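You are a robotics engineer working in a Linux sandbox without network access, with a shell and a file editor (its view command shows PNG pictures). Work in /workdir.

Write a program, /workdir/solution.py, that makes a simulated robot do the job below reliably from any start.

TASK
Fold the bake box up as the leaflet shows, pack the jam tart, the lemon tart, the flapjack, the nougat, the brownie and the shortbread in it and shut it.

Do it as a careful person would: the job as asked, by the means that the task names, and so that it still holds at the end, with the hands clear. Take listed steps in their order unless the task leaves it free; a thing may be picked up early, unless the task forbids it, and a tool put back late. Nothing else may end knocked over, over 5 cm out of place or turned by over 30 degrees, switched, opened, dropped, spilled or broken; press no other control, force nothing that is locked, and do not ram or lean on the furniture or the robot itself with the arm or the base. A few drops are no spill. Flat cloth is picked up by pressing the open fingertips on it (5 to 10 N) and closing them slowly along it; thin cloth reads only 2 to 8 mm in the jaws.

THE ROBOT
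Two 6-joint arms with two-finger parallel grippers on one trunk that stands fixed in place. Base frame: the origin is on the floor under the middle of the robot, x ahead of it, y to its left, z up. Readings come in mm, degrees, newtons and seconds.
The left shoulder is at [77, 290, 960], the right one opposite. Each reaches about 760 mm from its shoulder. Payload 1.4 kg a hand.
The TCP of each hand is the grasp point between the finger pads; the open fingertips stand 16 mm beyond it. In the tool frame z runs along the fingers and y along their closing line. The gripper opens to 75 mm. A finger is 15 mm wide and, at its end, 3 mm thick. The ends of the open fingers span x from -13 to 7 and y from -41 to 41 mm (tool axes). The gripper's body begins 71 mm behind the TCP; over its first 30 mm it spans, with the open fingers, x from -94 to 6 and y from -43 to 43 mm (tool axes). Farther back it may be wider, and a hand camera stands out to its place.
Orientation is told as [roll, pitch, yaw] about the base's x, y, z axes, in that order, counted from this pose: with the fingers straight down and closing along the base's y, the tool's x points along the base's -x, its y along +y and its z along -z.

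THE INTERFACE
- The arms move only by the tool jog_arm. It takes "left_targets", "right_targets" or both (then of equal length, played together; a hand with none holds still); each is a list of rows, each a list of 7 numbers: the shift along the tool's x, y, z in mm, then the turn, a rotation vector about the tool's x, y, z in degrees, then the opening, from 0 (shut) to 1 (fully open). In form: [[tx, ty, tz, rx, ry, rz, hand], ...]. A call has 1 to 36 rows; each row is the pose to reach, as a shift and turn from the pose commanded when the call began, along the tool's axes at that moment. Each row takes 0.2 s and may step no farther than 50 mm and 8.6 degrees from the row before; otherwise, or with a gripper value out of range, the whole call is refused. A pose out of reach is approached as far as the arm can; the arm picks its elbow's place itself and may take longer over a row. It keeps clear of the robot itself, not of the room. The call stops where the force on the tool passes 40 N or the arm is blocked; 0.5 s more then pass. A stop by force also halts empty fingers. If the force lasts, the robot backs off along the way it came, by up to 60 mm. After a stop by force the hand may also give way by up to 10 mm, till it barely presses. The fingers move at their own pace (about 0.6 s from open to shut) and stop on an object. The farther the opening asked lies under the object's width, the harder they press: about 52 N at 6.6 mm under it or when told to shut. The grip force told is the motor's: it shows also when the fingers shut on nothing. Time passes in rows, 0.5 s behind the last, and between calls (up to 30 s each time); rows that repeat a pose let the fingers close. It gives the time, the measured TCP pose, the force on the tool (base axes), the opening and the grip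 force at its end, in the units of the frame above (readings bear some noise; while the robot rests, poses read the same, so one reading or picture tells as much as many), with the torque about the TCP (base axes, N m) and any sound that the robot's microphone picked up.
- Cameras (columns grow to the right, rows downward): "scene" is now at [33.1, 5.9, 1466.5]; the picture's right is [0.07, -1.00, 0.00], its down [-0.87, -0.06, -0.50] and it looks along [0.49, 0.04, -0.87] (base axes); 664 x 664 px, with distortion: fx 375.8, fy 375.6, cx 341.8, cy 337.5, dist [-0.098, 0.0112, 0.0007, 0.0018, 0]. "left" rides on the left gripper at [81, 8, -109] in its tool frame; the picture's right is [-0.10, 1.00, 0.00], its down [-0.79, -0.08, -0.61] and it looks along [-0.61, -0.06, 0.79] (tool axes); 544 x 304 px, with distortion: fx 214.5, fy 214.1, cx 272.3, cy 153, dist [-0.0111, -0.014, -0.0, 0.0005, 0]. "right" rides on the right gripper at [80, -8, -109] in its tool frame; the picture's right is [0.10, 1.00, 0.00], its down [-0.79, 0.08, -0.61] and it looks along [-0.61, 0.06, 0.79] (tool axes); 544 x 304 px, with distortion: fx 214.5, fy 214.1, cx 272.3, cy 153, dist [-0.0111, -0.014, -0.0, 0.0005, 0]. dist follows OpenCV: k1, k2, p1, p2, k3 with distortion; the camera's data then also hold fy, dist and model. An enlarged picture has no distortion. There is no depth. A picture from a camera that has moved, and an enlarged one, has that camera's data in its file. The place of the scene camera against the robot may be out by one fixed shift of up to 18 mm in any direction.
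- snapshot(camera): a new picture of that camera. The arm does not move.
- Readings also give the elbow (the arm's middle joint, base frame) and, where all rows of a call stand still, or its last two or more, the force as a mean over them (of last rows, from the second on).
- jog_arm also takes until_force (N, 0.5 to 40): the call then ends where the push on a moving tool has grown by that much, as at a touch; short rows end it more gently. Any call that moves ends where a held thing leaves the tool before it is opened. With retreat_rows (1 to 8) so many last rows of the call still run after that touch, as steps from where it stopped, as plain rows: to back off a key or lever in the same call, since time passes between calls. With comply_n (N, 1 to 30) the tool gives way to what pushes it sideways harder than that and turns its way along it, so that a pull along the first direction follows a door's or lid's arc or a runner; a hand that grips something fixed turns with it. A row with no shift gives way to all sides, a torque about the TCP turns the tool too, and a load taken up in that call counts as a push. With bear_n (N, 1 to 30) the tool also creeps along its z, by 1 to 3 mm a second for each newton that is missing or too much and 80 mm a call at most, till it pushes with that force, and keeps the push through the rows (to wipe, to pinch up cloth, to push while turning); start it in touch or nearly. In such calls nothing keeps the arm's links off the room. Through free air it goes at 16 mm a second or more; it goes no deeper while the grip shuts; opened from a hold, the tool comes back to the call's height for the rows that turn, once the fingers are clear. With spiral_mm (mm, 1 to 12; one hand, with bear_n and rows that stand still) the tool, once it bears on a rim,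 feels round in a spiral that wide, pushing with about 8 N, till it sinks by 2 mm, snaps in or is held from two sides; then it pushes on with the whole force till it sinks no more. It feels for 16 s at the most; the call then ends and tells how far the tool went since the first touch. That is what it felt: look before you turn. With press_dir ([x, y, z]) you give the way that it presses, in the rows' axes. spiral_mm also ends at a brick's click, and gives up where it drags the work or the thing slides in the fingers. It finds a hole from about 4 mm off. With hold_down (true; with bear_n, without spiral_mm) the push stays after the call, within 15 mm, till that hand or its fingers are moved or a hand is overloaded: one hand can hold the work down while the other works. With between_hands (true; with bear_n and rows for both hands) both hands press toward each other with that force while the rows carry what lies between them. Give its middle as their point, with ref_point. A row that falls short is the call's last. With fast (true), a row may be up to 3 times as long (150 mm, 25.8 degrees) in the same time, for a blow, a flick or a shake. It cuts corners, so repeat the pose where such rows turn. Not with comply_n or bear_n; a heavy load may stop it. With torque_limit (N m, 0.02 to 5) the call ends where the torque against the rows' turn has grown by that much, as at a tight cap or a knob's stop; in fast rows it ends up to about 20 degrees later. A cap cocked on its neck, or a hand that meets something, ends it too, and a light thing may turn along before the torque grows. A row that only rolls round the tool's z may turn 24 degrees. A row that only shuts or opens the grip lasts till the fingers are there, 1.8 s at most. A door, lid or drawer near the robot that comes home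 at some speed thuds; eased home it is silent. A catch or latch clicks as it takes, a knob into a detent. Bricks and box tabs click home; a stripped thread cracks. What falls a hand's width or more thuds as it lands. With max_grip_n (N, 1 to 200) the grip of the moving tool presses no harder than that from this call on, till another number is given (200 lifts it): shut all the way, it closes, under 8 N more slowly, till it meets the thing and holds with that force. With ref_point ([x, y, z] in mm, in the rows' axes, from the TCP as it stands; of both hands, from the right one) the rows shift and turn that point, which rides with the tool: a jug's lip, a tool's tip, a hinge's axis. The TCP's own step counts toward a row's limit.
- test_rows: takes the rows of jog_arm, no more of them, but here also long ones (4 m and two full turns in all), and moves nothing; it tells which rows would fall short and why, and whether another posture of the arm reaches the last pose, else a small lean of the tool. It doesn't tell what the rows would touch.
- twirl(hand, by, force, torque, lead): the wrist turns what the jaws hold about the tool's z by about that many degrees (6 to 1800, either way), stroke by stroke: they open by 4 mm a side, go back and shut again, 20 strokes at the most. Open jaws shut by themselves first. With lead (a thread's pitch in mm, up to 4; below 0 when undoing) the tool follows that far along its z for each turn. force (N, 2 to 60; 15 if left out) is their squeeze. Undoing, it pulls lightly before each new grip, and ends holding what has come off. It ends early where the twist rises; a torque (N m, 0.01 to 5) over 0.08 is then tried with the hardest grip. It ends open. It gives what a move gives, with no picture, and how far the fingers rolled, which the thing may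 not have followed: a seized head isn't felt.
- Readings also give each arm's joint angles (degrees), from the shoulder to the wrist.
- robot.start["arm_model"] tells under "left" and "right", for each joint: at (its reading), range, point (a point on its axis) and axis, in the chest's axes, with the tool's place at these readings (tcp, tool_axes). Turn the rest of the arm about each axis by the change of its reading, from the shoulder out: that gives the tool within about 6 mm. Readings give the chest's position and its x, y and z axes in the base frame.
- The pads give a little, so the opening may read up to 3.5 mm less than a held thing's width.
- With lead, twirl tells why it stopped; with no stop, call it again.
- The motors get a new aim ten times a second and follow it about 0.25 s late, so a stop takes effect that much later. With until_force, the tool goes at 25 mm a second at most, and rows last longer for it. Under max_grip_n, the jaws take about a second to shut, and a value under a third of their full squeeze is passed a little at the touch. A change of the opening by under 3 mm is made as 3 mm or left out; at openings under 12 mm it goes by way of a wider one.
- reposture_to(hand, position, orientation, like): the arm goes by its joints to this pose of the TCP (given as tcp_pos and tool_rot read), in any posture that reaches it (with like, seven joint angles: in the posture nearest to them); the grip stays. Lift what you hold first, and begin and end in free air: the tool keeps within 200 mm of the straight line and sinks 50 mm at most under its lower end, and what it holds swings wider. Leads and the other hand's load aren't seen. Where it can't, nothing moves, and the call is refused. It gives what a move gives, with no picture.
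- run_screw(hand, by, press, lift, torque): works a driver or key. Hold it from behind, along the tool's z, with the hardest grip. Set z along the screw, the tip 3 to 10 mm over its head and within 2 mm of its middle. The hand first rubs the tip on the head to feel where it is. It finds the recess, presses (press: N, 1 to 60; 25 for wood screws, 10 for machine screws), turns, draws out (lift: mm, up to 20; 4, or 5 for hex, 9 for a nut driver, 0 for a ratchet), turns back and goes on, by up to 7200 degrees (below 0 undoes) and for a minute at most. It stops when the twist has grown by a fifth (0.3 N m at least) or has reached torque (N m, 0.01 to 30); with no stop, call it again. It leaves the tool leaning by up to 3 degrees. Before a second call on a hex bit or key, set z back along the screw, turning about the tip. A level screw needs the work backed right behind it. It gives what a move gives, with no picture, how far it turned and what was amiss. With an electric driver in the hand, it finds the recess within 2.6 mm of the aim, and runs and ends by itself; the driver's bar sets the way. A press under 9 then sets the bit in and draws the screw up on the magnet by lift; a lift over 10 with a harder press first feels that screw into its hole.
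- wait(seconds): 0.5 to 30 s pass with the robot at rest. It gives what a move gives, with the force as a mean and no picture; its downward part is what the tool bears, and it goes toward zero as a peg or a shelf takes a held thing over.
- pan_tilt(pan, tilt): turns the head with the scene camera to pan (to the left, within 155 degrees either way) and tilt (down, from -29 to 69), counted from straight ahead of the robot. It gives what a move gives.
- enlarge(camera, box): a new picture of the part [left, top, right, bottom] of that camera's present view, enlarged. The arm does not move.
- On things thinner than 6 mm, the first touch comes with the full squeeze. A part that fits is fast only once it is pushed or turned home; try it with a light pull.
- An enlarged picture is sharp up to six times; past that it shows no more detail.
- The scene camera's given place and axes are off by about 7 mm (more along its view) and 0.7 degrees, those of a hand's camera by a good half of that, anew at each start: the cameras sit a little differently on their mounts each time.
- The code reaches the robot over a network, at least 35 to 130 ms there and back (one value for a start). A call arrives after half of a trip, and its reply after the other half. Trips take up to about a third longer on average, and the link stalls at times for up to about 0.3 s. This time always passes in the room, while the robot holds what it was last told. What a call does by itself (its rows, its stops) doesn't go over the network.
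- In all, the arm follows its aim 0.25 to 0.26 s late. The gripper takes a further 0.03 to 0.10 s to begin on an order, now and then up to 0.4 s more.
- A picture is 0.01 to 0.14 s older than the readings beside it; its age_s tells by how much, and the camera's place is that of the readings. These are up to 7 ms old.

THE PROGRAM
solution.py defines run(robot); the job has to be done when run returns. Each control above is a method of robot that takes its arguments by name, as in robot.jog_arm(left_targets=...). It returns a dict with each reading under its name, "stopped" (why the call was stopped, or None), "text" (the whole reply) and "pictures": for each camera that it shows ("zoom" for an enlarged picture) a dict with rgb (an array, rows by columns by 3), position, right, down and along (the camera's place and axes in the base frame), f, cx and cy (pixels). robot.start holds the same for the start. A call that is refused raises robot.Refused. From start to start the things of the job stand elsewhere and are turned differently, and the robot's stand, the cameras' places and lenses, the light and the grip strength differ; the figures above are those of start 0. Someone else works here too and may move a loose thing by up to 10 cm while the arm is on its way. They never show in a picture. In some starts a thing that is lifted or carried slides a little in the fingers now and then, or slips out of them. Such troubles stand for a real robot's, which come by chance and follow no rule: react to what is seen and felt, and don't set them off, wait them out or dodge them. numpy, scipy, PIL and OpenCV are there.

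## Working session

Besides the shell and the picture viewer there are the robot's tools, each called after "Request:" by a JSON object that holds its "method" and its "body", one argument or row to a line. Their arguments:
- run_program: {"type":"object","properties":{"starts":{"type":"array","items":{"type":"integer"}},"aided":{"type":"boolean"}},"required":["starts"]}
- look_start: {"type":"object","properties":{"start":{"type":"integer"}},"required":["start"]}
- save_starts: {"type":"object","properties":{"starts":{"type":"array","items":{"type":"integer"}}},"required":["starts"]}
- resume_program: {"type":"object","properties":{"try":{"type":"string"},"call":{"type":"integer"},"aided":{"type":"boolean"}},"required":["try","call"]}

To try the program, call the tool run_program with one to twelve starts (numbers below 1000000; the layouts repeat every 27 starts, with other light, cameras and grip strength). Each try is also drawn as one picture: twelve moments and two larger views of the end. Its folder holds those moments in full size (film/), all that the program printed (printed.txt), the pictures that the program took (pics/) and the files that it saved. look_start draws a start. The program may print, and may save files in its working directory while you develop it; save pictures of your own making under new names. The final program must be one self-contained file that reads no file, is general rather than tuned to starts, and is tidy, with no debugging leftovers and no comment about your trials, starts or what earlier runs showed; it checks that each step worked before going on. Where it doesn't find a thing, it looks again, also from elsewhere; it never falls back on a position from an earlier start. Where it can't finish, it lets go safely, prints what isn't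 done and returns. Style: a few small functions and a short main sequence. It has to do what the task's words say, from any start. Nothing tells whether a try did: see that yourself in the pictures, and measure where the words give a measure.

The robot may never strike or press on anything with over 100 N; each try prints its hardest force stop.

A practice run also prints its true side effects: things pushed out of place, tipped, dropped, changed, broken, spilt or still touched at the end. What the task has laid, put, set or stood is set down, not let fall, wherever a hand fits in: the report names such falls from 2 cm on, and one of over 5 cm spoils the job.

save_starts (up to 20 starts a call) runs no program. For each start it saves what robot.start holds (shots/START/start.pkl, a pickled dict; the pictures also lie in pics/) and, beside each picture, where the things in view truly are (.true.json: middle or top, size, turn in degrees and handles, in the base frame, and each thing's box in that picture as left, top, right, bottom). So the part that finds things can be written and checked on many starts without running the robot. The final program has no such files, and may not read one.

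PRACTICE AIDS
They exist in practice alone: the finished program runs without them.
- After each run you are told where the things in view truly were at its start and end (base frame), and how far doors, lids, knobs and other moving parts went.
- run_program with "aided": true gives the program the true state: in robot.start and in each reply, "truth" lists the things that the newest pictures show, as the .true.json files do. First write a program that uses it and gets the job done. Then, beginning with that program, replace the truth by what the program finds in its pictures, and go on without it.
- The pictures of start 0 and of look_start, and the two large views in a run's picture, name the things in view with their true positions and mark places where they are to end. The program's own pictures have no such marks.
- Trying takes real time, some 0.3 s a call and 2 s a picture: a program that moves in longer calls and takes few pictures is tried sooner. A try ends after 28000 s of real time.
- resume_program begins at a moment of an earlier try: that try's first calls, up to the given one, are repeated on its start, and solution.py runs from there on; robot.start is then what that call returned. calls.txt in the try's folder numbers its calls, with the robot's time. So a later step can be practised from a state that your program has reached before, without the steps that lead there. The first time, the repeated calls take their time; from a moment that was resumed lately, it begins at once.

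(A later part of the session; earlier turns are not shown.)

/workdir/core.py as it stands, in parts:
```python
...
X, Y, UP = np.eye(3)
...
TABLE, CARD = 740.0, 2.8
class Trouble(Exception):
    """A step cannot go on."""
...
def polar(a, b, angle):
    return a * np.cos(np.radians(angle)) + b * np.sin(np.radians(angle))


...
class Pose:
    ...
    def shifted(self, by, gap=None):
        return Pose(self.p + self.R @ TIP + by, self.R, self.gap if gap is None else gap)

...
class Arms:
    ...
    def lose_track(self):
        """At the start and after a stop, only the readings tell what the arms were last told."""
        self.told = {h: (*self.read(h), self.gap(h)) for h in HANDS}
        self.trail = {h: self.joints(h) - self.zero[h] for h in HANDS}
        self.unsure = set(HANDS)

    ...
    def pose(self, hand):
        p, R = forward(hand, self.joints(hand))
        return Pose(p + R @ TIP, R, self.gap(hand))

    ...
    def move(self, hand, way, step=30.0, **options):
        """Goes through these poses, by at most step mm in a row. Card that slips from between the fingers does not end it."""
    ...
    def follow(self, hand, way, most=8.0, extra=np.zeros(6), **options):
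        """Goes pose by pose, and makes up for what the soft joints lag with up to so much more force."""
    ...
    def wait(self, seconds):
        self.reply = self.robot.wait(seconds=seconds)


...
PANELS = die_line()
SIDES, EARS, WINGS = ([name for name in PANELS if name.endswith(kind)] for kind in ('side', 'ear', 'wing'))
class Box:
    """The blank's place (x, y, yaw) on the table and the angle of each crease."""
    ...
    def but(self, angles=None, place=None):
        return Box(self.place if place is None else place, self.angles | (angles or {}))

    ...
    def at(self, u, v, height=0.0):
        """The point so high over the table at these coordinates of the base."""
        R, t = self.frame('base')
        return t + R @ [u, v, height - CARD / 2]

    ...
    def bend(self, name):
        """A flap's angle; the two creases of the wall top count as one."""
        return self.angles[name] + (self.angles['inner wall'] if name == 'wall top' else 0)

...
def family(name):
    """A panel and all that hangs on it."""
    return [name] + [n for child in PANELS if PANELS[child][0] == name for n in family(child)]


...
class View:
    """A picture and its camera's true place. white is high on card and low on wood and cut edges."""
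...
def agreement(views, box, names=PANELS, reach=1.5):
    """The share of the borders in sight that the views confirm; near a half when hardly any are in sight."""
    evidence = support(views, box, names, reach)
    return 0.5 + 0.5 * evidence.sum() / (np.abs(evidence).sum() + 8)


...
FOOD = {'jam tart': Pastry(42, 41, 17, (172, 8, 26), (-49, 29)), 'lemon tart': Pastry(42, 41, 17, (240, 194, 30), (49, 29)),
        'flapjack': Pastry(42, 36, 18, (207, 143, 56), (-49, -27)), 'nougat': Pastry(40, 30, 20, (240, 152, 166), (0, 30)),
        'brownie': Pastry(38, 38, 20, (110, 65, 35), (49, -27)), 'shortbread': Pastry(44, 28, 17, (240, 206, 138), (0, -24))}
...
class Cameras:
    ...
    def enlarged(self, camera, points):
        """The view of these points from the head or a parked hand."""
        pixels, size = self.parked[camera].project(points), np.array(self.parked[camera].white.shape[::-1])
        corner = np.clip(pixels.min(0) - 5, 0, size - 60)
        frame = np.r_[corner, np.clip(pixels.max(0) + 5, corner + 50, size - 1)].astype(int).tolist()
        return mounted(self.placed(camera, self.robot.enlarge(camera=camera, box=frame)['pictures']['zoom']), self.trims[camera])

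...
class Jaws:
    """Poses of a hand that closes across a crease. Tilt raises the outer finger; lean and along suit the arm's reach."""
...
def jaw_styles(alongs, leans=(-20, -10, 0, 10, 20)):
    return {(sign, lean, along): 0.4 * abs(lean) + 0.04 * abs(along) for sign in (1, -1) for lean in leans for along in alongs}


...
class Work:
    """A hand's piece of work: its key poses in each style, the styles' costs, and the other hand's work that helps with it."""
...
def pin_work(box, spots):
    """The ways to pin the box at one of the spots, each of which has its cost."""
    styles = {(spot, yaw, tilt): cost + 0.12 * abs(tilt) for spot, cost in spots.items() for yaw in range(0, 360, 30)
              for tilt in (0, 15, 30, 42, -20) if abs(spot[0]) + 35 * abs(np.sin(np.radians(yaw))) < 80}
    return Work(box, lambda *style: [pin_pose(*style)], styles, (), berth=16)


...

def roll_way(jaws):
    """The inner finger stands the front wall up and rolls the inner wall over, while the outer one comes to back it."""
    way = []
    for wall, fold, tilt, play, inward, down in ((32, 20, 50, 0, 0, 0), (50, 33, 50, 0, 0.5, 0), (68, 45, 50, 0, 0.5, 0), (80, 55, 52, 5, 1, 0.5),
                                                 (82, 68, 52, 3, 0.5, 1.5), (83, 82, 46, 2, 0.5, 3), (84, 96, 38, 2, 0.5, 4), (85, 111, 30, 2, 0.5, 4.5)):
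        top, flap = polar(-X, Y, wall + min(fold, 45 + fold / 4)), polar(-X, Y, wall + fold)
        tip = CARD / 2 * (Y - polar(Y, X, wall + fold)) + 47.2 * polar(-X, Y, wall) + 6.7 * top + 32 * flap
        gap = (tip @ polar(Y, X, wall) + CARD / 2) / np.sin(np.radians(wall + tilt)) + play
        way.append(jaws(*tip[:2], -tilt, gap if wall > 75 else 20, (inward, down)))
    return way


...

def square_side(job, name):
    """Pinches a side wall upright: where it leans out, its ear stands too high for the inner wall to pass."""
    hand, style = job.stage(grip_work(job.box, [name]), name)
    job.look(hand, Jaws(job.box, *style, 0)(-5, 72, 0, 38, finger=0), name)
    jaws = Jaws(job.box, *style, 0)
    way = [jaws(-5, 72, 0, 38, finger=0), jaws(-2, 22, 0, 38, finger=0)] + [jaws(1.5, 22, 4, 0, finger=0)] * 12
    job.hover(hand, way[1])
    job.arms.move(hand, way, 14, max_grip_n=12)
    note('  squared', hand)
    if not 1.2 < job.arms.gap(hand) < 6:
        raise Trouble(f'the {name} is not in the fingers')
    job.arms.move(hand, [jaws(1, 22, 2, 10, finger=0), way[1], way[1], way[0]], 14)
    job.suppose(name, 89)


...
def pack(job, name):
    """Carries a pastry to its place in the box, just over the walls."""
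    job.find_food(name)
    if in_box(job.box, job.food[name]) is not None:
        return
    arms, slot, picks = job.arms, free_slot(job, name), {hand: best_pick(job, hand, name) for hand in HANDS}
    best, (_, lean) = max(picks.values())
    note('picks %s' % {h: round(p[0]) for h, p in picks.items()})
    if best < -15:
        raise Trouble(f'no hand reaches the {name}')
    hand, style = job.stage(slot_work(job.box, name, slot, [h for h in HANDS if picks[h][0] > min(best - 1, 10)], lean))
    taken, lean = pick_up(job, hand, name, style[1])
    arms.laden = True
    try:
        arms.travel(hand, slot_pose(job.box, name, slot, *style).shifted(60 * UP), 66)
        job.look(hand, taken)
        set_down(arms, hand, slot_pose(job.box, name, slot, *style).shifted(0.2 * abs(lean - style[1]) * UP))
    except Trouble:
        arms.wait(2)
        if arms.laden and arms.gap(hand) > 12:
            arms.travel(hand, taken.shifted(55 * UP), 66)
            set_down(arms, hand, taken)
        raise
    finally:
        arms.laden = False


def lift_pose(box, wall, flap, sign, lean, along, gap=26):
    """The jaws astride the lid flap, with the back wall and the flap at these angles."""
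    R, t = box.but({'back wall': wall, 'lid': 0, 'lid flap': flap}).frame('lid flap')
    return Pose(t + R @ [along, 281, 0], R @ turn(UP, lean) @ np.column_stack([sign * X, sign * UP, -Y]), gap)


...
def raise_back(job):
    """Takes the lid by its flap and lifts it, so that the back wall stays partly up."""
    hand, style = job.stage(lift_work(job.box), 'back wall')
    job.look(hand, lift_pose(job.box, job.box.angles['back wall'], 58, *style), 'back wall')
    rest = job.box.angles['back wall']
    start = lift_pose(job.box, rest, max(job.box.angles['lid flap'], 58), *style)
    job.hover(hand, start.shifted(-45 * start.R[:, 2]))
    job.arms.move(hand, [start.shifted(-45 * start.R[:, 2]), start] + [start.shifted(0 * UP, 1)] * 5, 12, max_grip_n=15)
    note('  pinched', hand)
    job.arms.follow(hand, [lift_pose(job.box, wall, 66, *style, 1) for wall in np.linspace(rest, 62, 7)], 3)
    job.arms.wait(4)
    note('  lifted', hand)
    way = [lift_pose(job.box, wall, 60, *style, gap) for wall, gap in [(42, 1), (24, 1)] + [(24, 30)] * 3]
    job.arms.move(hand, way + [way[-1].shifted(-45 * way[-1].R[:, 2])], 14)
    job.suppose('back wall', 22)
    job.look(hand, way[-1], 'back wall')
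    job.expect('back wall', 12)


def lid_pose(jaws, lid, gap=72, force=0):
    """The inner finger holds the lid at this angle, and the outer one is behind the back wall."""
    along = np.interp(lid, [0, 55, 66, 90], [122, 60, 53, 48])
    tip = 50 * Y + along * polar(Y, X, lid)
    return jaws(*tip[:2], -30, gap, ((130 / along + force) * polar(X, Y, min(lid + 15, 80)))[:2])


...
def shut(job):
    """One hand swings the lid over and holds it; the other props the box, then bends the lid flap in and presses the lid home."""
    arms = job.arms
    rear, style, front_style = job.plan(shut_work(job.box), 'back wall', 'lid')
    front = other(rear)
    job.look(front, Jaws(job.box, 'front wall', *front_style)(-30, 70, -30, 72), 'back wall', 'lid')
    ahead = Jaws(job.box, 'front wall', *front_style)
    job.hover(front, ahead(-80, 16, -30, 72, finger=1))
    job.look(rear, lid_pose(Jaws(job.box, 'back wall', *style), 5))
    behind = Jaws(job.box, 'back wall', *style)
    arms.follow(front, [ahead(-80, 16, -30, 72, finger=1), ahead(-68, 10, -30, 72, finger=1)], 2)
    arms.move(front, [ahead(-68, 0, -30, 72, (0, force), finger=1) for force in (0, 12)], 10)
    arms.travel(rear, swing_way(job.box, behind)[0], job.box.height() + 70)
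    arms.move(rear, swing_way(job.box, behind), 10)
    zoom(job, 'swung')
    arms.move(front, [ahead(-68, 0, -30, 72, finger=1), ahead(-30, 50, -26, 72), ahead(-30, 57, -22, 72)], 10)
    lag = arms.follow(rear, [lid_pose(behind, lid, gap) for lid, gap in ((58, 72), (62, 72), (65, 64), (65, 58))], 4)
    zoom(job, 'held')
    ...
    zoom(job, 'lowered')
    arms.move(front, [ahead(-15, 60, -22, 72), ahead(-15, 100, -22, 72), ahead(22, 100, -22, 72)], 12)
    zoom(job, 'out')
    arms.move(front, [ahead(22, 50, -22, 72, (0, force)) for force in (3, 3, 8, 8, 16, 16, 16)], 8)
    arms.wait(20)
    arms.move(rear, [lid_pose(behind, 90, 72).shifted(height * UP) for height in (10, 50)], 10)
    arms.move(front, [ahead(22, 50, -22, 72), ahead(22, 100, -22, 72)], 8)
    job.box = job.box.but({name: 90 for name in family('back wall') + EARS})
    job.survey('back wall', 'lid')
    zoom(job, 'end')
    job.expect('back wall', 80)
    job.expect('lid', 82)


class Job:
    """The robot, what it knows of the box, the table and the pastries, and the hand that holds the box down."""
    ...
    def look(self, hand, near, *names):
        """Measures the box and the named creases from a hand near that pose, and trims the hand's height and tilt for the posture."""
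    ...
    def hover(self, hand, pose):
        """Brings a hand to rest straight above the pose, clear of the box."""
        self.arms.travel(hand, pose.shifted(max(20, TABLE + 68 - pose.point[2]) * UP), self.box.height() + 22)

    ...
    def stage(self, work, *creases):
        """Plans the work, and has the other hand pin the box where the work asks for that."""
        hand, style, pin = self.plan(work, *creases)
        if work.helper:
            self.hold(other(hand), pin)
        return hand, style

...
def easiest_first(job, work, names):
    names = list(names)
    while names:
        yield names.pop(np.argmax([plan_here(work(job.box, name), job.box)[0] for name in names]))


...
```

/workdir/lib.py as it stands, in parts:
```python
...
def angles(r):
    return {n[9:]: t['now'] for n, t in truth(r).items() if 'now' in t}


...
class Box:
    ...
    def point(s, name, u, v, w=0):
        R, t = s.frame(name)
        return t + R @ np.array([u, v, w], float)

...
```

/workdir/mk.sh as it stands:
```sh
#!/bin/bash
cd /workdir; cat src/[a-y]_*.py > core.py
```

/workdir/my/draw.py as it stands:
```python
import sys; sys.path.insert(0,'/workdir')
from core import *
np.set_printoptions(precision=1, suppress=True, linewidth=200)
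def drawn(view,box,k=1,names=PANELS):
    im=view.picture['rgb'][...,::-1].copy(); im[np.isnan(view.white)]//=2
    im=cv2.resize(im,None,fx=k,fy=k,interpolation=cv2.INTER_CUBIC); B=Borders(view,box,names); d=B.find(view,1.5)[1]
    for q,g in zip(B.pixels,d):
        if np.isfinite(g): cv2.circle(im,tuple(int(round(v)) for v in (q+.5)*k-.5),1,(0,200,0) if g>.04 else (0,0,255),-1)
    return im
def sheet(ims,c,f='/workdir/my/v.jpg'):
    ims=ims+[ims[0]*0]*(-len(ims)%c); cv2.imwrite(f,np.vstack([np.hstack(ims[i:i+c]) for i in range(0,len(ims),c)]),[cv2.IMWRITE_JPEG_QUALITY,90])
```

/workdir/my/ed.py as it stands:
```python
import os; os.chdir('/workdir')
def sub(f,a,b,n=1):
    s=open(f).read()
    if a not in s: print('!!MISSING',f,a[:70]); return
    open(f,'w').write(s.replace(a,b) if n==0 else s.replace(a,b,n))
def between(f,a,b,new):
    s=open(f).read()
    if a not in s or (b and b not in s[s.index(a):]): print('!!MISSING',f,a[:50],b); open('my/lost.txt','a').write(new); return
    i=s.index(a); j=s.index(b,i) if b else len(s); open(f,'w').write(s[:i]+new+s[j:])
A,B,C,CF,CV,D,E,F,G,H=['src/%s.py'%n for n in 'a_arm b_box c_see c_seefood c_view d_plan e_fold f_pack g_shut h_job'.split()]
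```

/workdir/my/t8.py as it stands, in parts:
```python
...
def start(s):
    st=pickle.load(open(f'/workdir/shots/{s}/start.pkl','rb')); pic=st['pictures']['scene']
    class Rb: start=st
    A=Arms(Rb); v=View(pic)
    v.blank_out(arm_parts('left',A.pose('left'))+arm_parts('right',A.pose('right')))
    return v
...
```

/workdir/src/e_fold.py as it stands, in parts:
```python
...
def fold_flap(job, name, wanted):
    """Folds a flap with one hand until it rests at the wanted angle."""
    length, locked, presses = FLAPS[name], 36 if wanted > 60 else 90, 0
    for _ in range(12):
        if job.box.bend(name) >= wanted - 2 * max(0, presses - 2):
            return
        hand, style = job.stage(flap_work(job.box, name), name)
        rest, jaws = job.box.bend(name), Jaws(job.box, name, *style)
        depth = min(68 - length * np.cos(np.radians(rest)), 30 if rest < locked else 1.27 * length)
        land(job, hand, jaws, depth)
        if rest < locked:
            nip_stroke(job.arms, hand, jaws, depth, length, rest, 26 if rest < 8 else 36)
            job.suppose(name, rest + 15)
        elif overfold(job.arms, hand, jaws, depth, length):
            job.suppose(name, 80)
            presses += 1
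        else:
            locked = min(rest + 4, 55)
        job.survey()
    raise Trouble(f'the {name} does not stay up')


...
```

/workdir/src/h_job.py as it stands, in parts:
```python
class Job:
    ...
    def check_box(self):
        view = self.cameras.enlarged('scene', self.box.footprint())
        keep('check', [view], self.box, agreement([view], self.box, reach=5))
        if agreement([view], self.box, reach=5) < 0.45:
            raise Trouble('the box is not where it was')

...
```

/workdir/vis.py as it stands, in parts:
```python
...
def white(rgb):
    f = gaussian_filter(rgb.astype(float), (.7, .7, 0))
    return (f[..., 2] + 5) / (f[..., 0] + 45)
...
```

```bash
cd /workdir; cat > /tmp/e3.py <<'E'
from ed import *
between(E,"def roll_way(","def square_side",'''def roll_way(box, jaws):
    """The inner finger stands the front wall up and rolls the inner wall over, while the outer one comes to back it."""
    wall, fold, way = box.angles['front wall'], box.bend('wall top'), []
    stages = [(wall - 10, fold, 50, 0)] + ([(wall, 115, 50, 2), (88, 115, 14, 5)] if fold > 65 else [(86, 52, 50, 3.5), (88, 115, 14, 6)])
    for wall, fold, tilt, force in np.vstack([np.linspace(*stages[:2], 6), np.linspace(*stages[1:], 9)[1:], stages[2]]):
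        top, flap, normal = polar(-X, Y, wall + max(0, fold - 35)), polar(-X, Y, wall + fold), polar(Y, X, wall + fold)
        tip = CARD / 2 * (Y - normal) + 47.2 * polar(-X, Y, wall) + 6.7 * top + 26 * flap
        gap = (tip @ polar(Y, X, wall) + CARD / 2) / np.sin(np.radians(wall + tilt)) + np.interp(fold, [50, 80], [6, 2])
        way.append(jaws(*tip[:2], -tilt, gap, (force * max(normal[0], 0.2), force * max(-normal[1], 0))))
    return way


def roll_work(box):
    def keys(box, *style):
        jaws = Jaws(box, 'front wall', *style)
        return [*roll_way(box, jaws)[::5], jaws(8, CARD, 0, 10), jaws(5, 70, 0, 0)]
    pins = {(u, v): abs(v - 100) / 40 for v in (100, 45, 160) for u in (0, -40, 40)}
    return Work(box, keys, jaw_styles((-16, 0, 16)), family('front wall') + EARS[::2], pin_work(box, pins))


def roll_front(job):
    """Rolls the inner wall down over the ears, squeezes its tabs along the floor and presses them into their slots."""
    arms = job.arms
    hand, style = job.stage(roll_work(job.box), 'front wall', 'wall top')
    jaws = Jaws(job.box, 'front wall', *style)
    way = roll_way(job.box, jaws)
    job.hover(hand, way[0].shifted(10 * UP + 25 * jaws.out))
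    arms.follow(hand, way, 6, max_grip_n=30)
    note('  rolled', hand)
    way = [jaws(38, 30, -8, 42, (0, 7)), jaws(38, 18, -4, 42, (0, 8)), jaws(36, 8, 0, 40, (0, 10)), jaws(36, CARD, 0, 38, (0, 14))]
    arms.move(hand, [pose for pose in way for _ in range(3)], 10)
    note('  down', hand)
    arms.move(hand, [jaws(-CARD / 2, CARD, 0, max(gap, 9.5), (0, 5), finger=1, squeeze=max(gap, 9.5) - gap + 6)
                     for gap in np.r_[np.arange(38, 6, -2), [6] * 10]], max_grip_n=60)
    note('  squeezed %.1f' % ((arms.pose(hand).point - jaws.foot) @ jaws.out + 3.2), hand)
    shut = 7.3 < arms.gap(hand) < 11
    jaws.foot += ((arms.pose(hand).point - jaws.foot) @ jaws.out + 3.2) * jaws.out
    loose = jaws(3.2, 6, 0, min(75, arms.gap(hand) + (20 if shut else 50)), finger=0)
    arms.move(hand, [loose] * 4 + [loose.shifted(70 * UP)], 12)
    note('  loose', hand)
    if not shut:
        raise Trouble('the inner wall does not go down')
    for inward in (5, 7.5, 2.5):
        above = jaws(inward, 70, 0, 0, finger=0)
        arms.follow(hand, [above, above.shifted(-14 * UP)], max_grip_n=10)
        for force in (0, 10, 20, 30, 15, 0):
            arms.move(hand, [jaws(inward, 48, 0, 0, (0, force), finger=0)] * 2, 10)
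            note('  press %s %s' % (force, np.round([(jaws.foot - arms.pose(hand).point) @ jaws.out, arms.pose(hand).point[2] - TABLE], 1)))
        arms.move(hand, [above], 10)
        if arms.clicks >= 2:
            job.locked, job.creases_at_work = family('front wall') + SIDES + EARS[::2], ()
            job.box = job.box.but(dict.fromkeys(job.locked, 90))
            return job.survey()
    job.box = job.box.but({'front wall': 90, 'wall top': 70, 'inner wall': 110})
    raise Trouble('the tabs do not click home')


''')
sub(F,"        job.look(hand, taken)\n","        job.check_box()\n")
sub(G,"    job.look(hand, lift_pose(job.box, job.box.angles['back wall'], 58, *style), 'back wall')\n","")
sub(G,"    job.look(hand, way[-1], 'back wall')\n","    job.survey()\n")
sub(G,"    job.look(front, Jaws(job.box, 'front wall', *front_style)(-30, 70, -30, 72), 'back wall', 'lid')\n","")
sub(G,"    job.look(rear, lid_pose(Jaws(job.box, 'back wall', *style), 5))\n","")
sub(G,"job.survey('back wall', 'lid')","job.survey()")
E
PYTHONPATH=my python3 /tmp/e3.py; ./mk.sh
cat > dev.py <<'E'
import os; os.environ['OMP_NUM_THREADS']=os.environ['OPENBLAS_NUM_THREADS']='1'
import core
from core import *
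import pickle,glob,time,traceback
cv2.setNumThreads(1)
np.set_printoptions(precision=1, suppress=True, linewidth=200)
def truth(r): return {t['name']: t for t in r.get('truth', [])}
def tangles(r): return {n[9:]: t['now'] for n, t in truth(r).items() if 'now' in t}
SHORT={n:''.join(w[0] for w in n.split()).upper() for n in PANELS}; SHORT['lid']='LID'
class D: job=None; last={}; place=None; n=0; angles={}; true=None; food={}; log=None; calls=0; help=False; off=None; trace=None; step=0
def out(*a): print(*a,file=D.log,flush=True)
def note(tag,h=None):
    A=D.job.arms; an=D.angles
    ch=' '.join('%s %.0f'%(SHORT[n],a) for n,a in an.items() if abs(a-D.last.get(n,0))>1.5)
    D.last.update({n:a for n,a in an.items() if abs(a-D.last.get(n,0))>1.5})
    pl=''
    if D.true is not None and (D.place is None or np.abs(D.true-D.place).max()>2.5): D.place=D.true; pl=str(D.true.round().astype(int))
    out('%3.0f #%d'%(A.reply['time_s'],D.calls),tag,'|',ch,pl,'' if h is None else 'g %.1f f %.0f'%(A.gap(h),A.reply[h+'_finger_force']))
    if tag.startswith('==') and D.job.box: save_state(tag)
def save_state(tag):
    j=D.job; c=j.cameras
    if not os.path.exists('fixed.state'): pickle.dump(dict(zero=j.arms.zero,mounts=c.mounts,trims=c.trims,parked={k:slim(v) for k,v in c.parked.items()},table=j.table),open('fixed.state','wb'))
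    pickle.dump(dict(tag=tag,time=j.arms.reply['time_s'],clicks=j.arms.clicks,off=D.off,job={k:v for k,v in vars(j).items() if k not in('robot','arms','cameras','table')}),open('%04d_%.1f.state'%(D.calls,j.arms.reply['time_s']),'wb'))
def slim(x):
    if isinstance(x,list): return [slim(y) for y in x]
    if not isinstance(x,View): return x
    return dict(picture=dict(x.picture),eye=x.eye,axes=x.axes,mask=np.packbits(np.isnan(x.white)),tool=(x.in_tool.eye,x.in_tool.axes) if hasattr(x,'in_tool') else None)
def fat(x):
    if isinstance(x,list): return [fat(y) for y in x]
    if isinstance(x,Box): return Box(x.place,x.angles)
    if not (isinstance(x,dict) and 'picture' in x): return x
    v=View(x['picture']); v.eye,v.axes=x['eye'],x['axes']; v.white[np.unpackbits(x['mask'])[:v.white.size].reshape(v.white.shape)>0]=np.nan
    if x['tool']: v.in_tool=copy.copy(v); v.in_tool.eye,v.in_tool.axes=x['tool']
    return v
def load(f):
    d=pickle.load(open(f,'rb')); d['args']=[fat(x) for x in d['args']]; return d
def keep(kind,*args):
    A=D.job.arms
    if kind=='check' and args[2]>.7: return
    pickle.dump(dict(args=[slim(x) for x in args],true=D.true,angles=dict(D.angles),food=dict(D.food),locked=list(D.job.locked),work=D.job.creases_at_work),open('%03d_%s.pkl'%(D.n,kind),'wb'))
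    if kind in('align','survey'):
        views,_,seen,box,names=args; true=Box(box.place,D.angles); e=box.place-(0 if D.true is None else D.true[:3])
        if kind=='align' and D.true is not None: D.off=args[1].place-D.true[:3]
        bad=[n for n in PANELS if D.angles and abs(box.bend(n)-true.bend(n))>7 and n not in D.job.locked]
        note('  %s%d %.2f %s %s'%(kind[0],D.n,agreement(seen,box),(e-(0 if D.off is None else D.off)).round().astype(int),' '.join('%s%s=%.0f'%('!'*(n in bad),SHORT[n],box.angles[n]) for n in PANELS if n in names or n in bad)))
    if kind=='check': note('  check%d %.2f'%(D.n,args[2]))
    if kind=='food':
        note('  food%d '%D.n+' '.join('%s%s'%(n[:2],np.r_[s[:2]-D.food[n][:2]-(0 if D.off is None else D.off[:2]),0 if 'tart' in n else (s[3]-D.food[n][3]+90)%180-90].round().astype(int) if n in D.food else s.astype(int)) for n,s in args[1].items()))
    D.n+=1
core.note=note; core.keep=keep
plain_survey=Job.survey
def survey(self):
    if not (D.help and D.angles): return plain_survey(self)
    try: plain_survey(self)
    except Trouble as t:
        if 'seen' not in str(t): raise
    true=Box(D.true[:3]+D.off,D.angles)
    bad=[n for n in PANELS if abs(self.box.angles[n]-true.angles[n])>7 and n not in self.locked]
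    self.box=self.box.but({n:true.angles[n] for n in bad},true.place if np.abs((self.box.place-true.place+180)%360-180).max()>8 else None)
Job.survey=survey
def hear(r,name='',kw={}):
    D.angles.update(tangles(r)); t=truth(r); b=t.get('bake box')
    if b: D.true=np.array([*b['centre'][:2],b['yaw'],b['tilt']])
    D.food.update({n:np.array([*x['centre'],x['yaw']]) for n,x in t.items() if n in FOOD})
    pickle.dump((D.calls,name,{k:v for k,v in r.items() if k.split('_')[0] in('left','right','time','stopped')},tangles(r),D.true,{n:D.food[n] for n in t if n in FOOD}),D.trace); D.trace.flush()
    for l in r.get('text','').split('\n'):
        if any(w in l for w in ('sound','hear','click','thud')): out('   ',l[:150])
    return r
def listen(robot):
    for name in ('jog_arm','snapshot','wait','enlarge','reposture_to','pan_tilt'):
        def wrapped(f=getattr(robot,name),name=name,**kw):
            D.calls+=1; return hear(f(**kw),name,kw)
        setattr(robot,name,wrapped)
def begin(robot):
    D.log=open('log.txt','w'); D.trace=open('trace.bin','wb'); listen(robot); hear(robot.start); D.t0=robot.start.get('time_s')
    if 'left_tcp_pos' not in robot.start: robot.start=robot.wait(seconds=.5)
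    job=D.job=Job(robot); core.zoom=zoom
    return job
def restore(job,f):
    s=pickle.load(open(f,'rb')); x=pickle.load(open(os.path.dirname(f)+'/fixed.state','rb')); c=job.cameras
    job.arms.zero,c.mounts,c.trims,c.parked,job.table=x['zero'],x['mounts'],x['trims'],{k:fat(v) for k,v in x['parked'].items()},x['table']
    vars(job).update(s['job']); job.box=fat(job.box); job.arms.clicks=s['clicks']; D.off=s['off']; job.arms.lose_track(); out('restored',f,s['tag'])
def zoom(job,tag='',cameras=('scene',)):
    for c in cameras: job.cameras.enlarged(c,np.vstack([job.box.at(u,v,h) for u in(-130,130) for v in(-140,140) for h in(0,150)]))
    note('  '+tag)
def guarded(f,*a):
    try: f(*a)
    except Exception: out(traceback.format_exc()); raise
    note('END cpu %.0f %s'%(time.process_time(),{SHORT[n]:round(a) for n,a in D.angles.items()}))
def run(robot,help=False,steps=None):
    job=begin(robot); core.Job=lambda r:job; D.help=help
    if steps: core.steps=steps
    guarded(core.run,robot)
E
for s in 28 30 33 36 38; do grep -H "== fold_flap ('wall top" runs/065_start$s/log.txt | cut -c1-80; done; grep -h "== " runs/065_start36/log.txt | tail -12 | cut -c1-60
```

```text
runs/065_start28/log.txt:698 #257 == fold_flap ('wall top', 36) |   
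runs/065_start30/log.txt:633 #235 == fold_flap ('wall top', 36) |   
runs/065_start33/log.txt:774 #298 == fold_flap ('wall top', 36) |   
runs/065_start36/log.txt:622 #241 == fold_flap ('wall top', 36) |   
runs/065_start38/log.txt:659 #244 == fold_flap ('wall top', 36) |   
1262 #495 == raise_back () |   
1310 #517 == pack ('jam tart',) |   
1353 #538 == pack ('lemon tart',) |   
1390 #557 == pack ('flapjack',) |   
1422 #576 == pack ('nougat',) |   
1453 #595 == pack ('nougat',) |   
1480 #613 == pack ('nougat',) |   
1507 #631 == pack ('nougat',) |   
1536 #649 == pack ('brownie',) |   
1564 #668 == pack ('brownie',) |   
1591 #686 == pack ('brownie',) |   
1617 #704 == pack ('brownie',) |   
```

```bash
cd /workdir; cat > solution.py <<'E'
import sys; sys.path.insert(0,'/workdir')
import dev
from core import *
def steps(job):
    yield get_ready,
    yield fold_flap, next(easiest_first(job, flap_work, SIDES)), 9
def run(robot): dev.run(robot,True,steps)
E
```

```text
(no output)
```

Request:
{"method": "run_program", "body": {
  "starts": [53,37],
  "aided": true
}}

```text
start 53: the program ran to its end; ended at 123 s after 58 calls; force stops 0; side effects: none; picture: runs/066_start53/film.png
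truly, at the start (base frame, mm): bake box middle [345.0, 235.0, 741.0], turned -15.0 degrees; jam tart middle [228.0, -167.0, 752.0], turned 0.0 degrees; bake box inside top [345.0, 236.0, 743.0], turned -15.0 degrees; lemon tart middle [304.0, -173.0, 752.0], turned -12.0 degrees; flapjack middle [235.0, -93.0, 753.0], turned -1.0 degrees; nougat middle [310.0, -99.0, 754.0], turned -8.0 degrees; brownie middle [241.0, -18.0, 754.0], turned 3.0 degrees; shortbread middle [316.0, -24.0, 752.0], turned -10.0 degrees; bake box wall top middle [312.0, 112.0, 741.0], turned to -0.0 degrees (shut 90.0, open 0.0); bake box inner wall middle [305.0, 86.0, 741.0], turned to 0.0 degrees (shut 90.0, open 0.0); bake box front wall middle [319.0, 138.0, 741.0], turned to -0.0 degrees (shut 90.0, open 0.0); baking tray middle [272.0, -96.0, 744.0], turned -5.0 degrees; bake box right front ear middle [430.0, 106.0, 741.0], turned to -0.0 degrees (shut 90.0, open 0.0); bake box left front ear middle [207.0, 165.0, 741.0], turned to -0.0 degrees (shut 90.0, open 0.0); bake box right side middle [456.0, 205.0, 741.0], turned to 0.0 degrees (shut 90.0, open 0.0); bake box left side middle [234.0, 264.0, 741.0], turned to 0.0 degrees (shut 90.0, open 0.0)
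truly, at the end (base frame, mm): bake box middle [345.0, 235.0, 742.0], turned -15.0 degrees; jam tart middle [228.0, -167.0, 752.0], turned 0.0 degrees; bake box inside top [346.0, 236.0, 743.0], turned -15.0 degrees; lemon tart middle [304.0, -173.0, 752.0], turned -12.0 degrees; flapjack middle [235.0, -93.0, 753.0], turned -1.0 degrees; nougat middle [310.0, -99.0, 754.0], turned -8.0 degrees; brownie middle [241.0, -18.0, 754.0], turned 3.0 degrees; shortbread middle [316.0, -24.0, 752.0], turned -10.0 degrees; bake box left lid wing middle [295.0, 453.0, 742.0], turned to -0.0 degrees (shut 90.0, open 0.0); bake box left back ear middle [260.0, 361.0, 742.0], turned to 0.0 degrees (shut 90.0, open 0.0); bake box lid middle [395.0, 423.0, 742.0], turned to -0.0 degrees (shut 90.0, open 0.0); bake box lid flap middle [419.0, 511.0, 741.0], turned to 0.0 degrees (shut 90.0, open 0.0); bake box back wall middle [371.0, 332.0, 742.0], turned to 0.0 degrees (shut 90.0, open 0.0); bake box left side middle [234.0, 264.0, 742.0], turned to 0.0 degrees (shut 90.0, open 0.0); bake box right lid wing middle [498.0, 400.0, 742.0], turned to 0.0 degrees (shut 90.0, open 0.0); bake box right back ear middle [482.0, 302.0, 746.0], turned to 0.0 degrees (shut 90.0, open 0.0)
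truly, parts that move: bake box wall top turns from 90 (shut) to 0 (open) degrees: -0 at the start, -0 to -0 on the way, -0 at the end; bake box inner wall turns from 90 (shut) to 0 (open) degrees: 0 at the start, 0 to 0 on the way, -0 at the end; bake box front wall turns from 90 (shut) to 0 (open) degrees: -0 at the start, -0 to -0 on the way, 0 at the end; bake box right front ear turns from 90 (shut) to 0 (open) degrees: -0 at the start, -0 to -0 on the way, 0 at the end; bake box left front ear turns from 90 (shut) to 0 (open) degrees: -0 at the start, -0 to -0 on the way, -0 at the end; bake box right side turns from 90 (shut) to 0 (open) degrees: 0 at the start, 0 to 12.1 on the way, 12.1 at the end; bake box left side turns from 90 (shut) to 0 (open) degrees: 0 at the start, 0 to 0 on the way, 0 at the end; bake box left lid wing turns from 90 (shut) to 0 (open) degrees: 0 at the start, 0 to 0 on the way, -0 at the end

start 37: the program ran to its end; ended at 150 s after 68 calls; force stops 0; side effects: none; picture: runs/066_start37/film.png
truly, at the start (base frame, mm): bake box middle [517.0, 205.0, 741.0], turned -11.0 degrees; jam tart middle [504.0, -238.0, 752.0], turned 111.0 degrees; bake box inside top [518.0, 207.0, 743.0], turned -11.0 degrees; lemon tart middle [482.0, -165.0, 752.0], turned 99.0 degrees; flapjack middle [432.0, -259.0, 753.0], turned 110.0 degrees; nougat middle [410.0, -187.0, 754.0], turned 103.0 degrees; brownie middle [360.0, -281.0, 754.0], turned 114.0 degrees; shortbread middle [338.0, -208.0, 752.0], turned 101.0 degrees; baking tray middle [421.0, -223.0, 744.0], turned 106.0 degrees; bake box left front ear middle [385.0, 126.0, 741.0], turned to -0.0 degrees (shut 90.0, open 0.0); bake box left side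 middle [404.0, 227.0, 741.0], turned to 0.0 degrees (shut 90.0, open 0.0); bake box inner wall middle [489.0, 54.0, 741.0], turned to 0.0 degrees (shut 90.0, open 0.0); bake box wall top middle [494.0, 80.0, 741.0], turned to -0.0 degrees (shut 90.0, open 0.0); bake box front wall middle [499.0, 107.0, 741.0], turned to -0.0 degrees (shut 90.0, open 0.0); bake box left back ear middle [423.0, 325.0, 741.0], turned to 0.0 degrees (shut 90.0, open 0.0); bake box right front ear middle [611.0, 84.0, 741.0], turned to -0.0 degrees (shut 90.0, open 0.0)
truly, at the end (base frame, mm): bake box middle [412.0, 205.0, 742.0], turned 3.0 degrees; jam tart middle [504.0, -238.0, 752.0], turned 111.0 degrees; bake box inside top [412.0, 207.0, 743.0], turned 3.0 degrees; lemon tart middle [482.0, -165.0, 752.0], turned 99.0 degrees; flapjack middle [432.0, -259.0, 753.0], turned 110.0 degrees; nougat middle [410.0, -187.0, 754.0], turned 103.0 degrees; brownie middle [360.0, -281.0, 754.0], turned 114.0 degrees; shortbread middle [338.0, -208.0, 752.0], turned 101.0 degrees; bake box left lid wing middle [297.0, 398.0, 742.0], turned to 0.0 degrees (shut 90.0, open 0.0); bake box lid flap middle [397.0, 491.0, 741.0], turned to 0.0 degrees (shut 90.0, open 0.0); bake box lid middle [402.0, 400.0, 741.0], turned to 0.0 degrees (shut 90.0, open 0.0); bake box left back ear middle [293.0, 299.0, 749.0], turned to 0.0 degrees (shut 90.0, open 0.0); bake box back wall middle [407.0, 305.0, 741.0], turned to -0.0 degrees (shut 90.0, open 0.0); baking tray middle [421.0, -223.0, 744.0], turned 106.0 degrees; bake box right lid wing middle [507.0, 409.0, 742.0], turned to 0.0 degrees (shut 90.0, open 0.0); bake box left side middle [298.0, 199.0, 749.0], turned to 18.7 degrees (shut 90.0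, open 0.0)
truly, parts that move: bake box left front ear turns from 90 (shut) to 0 (open) degrees: -0 at the start, -0 to -0 on the way, 0 at the end; bake box left side turns from 90 (shut) to 0 (open) degrees: 0 at the start, 0 to 41.8 on the way, 18.7 at the end; bake box inner wall turns from 90 (shut) to 0 (open) degrees: 0 at the start, 0 to 0 on the way, 0 at the end; bake box wall top turns from 90 (shut) to 0 (open) degrees: -0 at the start, -0 to -0 on the way, 0 at the end; bake box front wall turns from 90 (shut) to 0 (open) degrees: -0 at the start, -0 to -0 on the way, 0 at the end; bake box left back ear turns from 90 (shut) to 0 (open) degrees: 0 at the start, 0 to 0 on the way, 0 at the end; bake box right front ear turns from 90 (shut) to 0 (open) degrees: -0 at the start, -0 to -0 on the way, 0 at the end; bake box left lid wing turns from 90 (shut) to 0 (open) degrees: 0 at the start, 0 to 0 on the way, 0 at the end
```

```bash
cd /workdir; cat runs/066*/log.txt | cut -c1-150
```

```text
  0 #0 == get_ready () |  [517 205 -11   0] 
 64 #33 cal 8 rms 0.32 |   
 85 #39   a0 0.98 [11  3  1]  |   
 88 #43   a1 0.98 [-1  1  0]  |   
 91 #47   a2 0.97 [-11  -4   0]  |   
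 91 #47 == fold_flap ('left side', 9) |   
 91 #47 plan -25 -> 18 (array([-140.,   40.,    0.]), 'left', (180, 180, -36)) |   
109 #51   slid |  [404 206   3   0] g 70.0 f 0
118 #57   s3 0.99 [1 0 0]  |  [413 205   3   0] 
118 #57 plan 12 left (1, 10, 0) None |   
139 #62   stroke 21.5/20.8 chord 65.6 | LS 42  g 63.1 f 9
150 #68   s4 0.99 [0 0 0] LS=19 | LS 19  
150 #68 END cpu 33 {'LFE': 0, 'LS': 19, 'IW': 0, 'WT': 0, 'FW': 0, 'LBE': 0, 'RFE': 0, 'LLW': 0, 'LID': 0, 'LF': 0, 'BW': 0, 'RLW': 0, 'RBE': 0, 'RS':
  0 #0 == get_ready () |  [345 235 -15   0] 
 68 #33 cal 7 rms 0.30 |   
 85 #39   a0 0.98 [ 7  1 -1]  |   
 89 #43   a1 0.98 [2 3 0]  |   
 92 #47   a2 0.97 [ 1 -5  0]  |   
 92 #47 == fold_flap ('right side', 9) |   
 92 #47 plan 25 left (-1, 0, 0) None |   
111 #52   stroke 17.5/20.8 chord 62.3 | RS 12  g 55.7 f 0
122 #58   s3 0.99 [1 0 0] RS=10 |   
122 #58 END cpu 24 {'WT': 0, 'IW': 0, 'FW': 0, 'RFE': 0, 'LFE': 0, 'RS': 12, 'LS': 0, 'LLW': 0, 'LBE': 0, 'LID': 0, 'LF': 0, 'BW': 0, 'RLW': 0, 'RBE':
```

```bash
cd /workdir/my; cat > sv.py <<'E'
# sv.py run:start:n ... draws the fitted views of surveys
from draw import *
from dev import load
import glob,pickle,os
rows=[]
for a in sys.argv[1:]:
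    r,s,n=a.split(':'); f=glob.glob('/workdir/runs/%03d_start%s*/%03d_*.pkl'%(int(r),s,int(n)))[0]; d=load(f); V,b=d['args'][2:4] if 'check' not in f else d['args'][:2]
    ims=[drawn(v,b) for v in V]; im=np.hstack([cv2.resize(i,None,fx=330/i.shape[0],fy=330/i.shape[0],interpolation=cv2.INTER_AREA) for i in ims]); rows.append(im)
print([i.shape for i in ims])
w=max(i.shape[1] for i in rows); sheet([np.pad(i,((0,0),(0,w-i.shape[1]),(0,0))) for i in rows],1 if w>700 else 3)
E
python3 sv.py 66:37:4 66:53:3
```

```text
[(664, 664, 3), (307, 544, 3), (307, 544, 3)]
```

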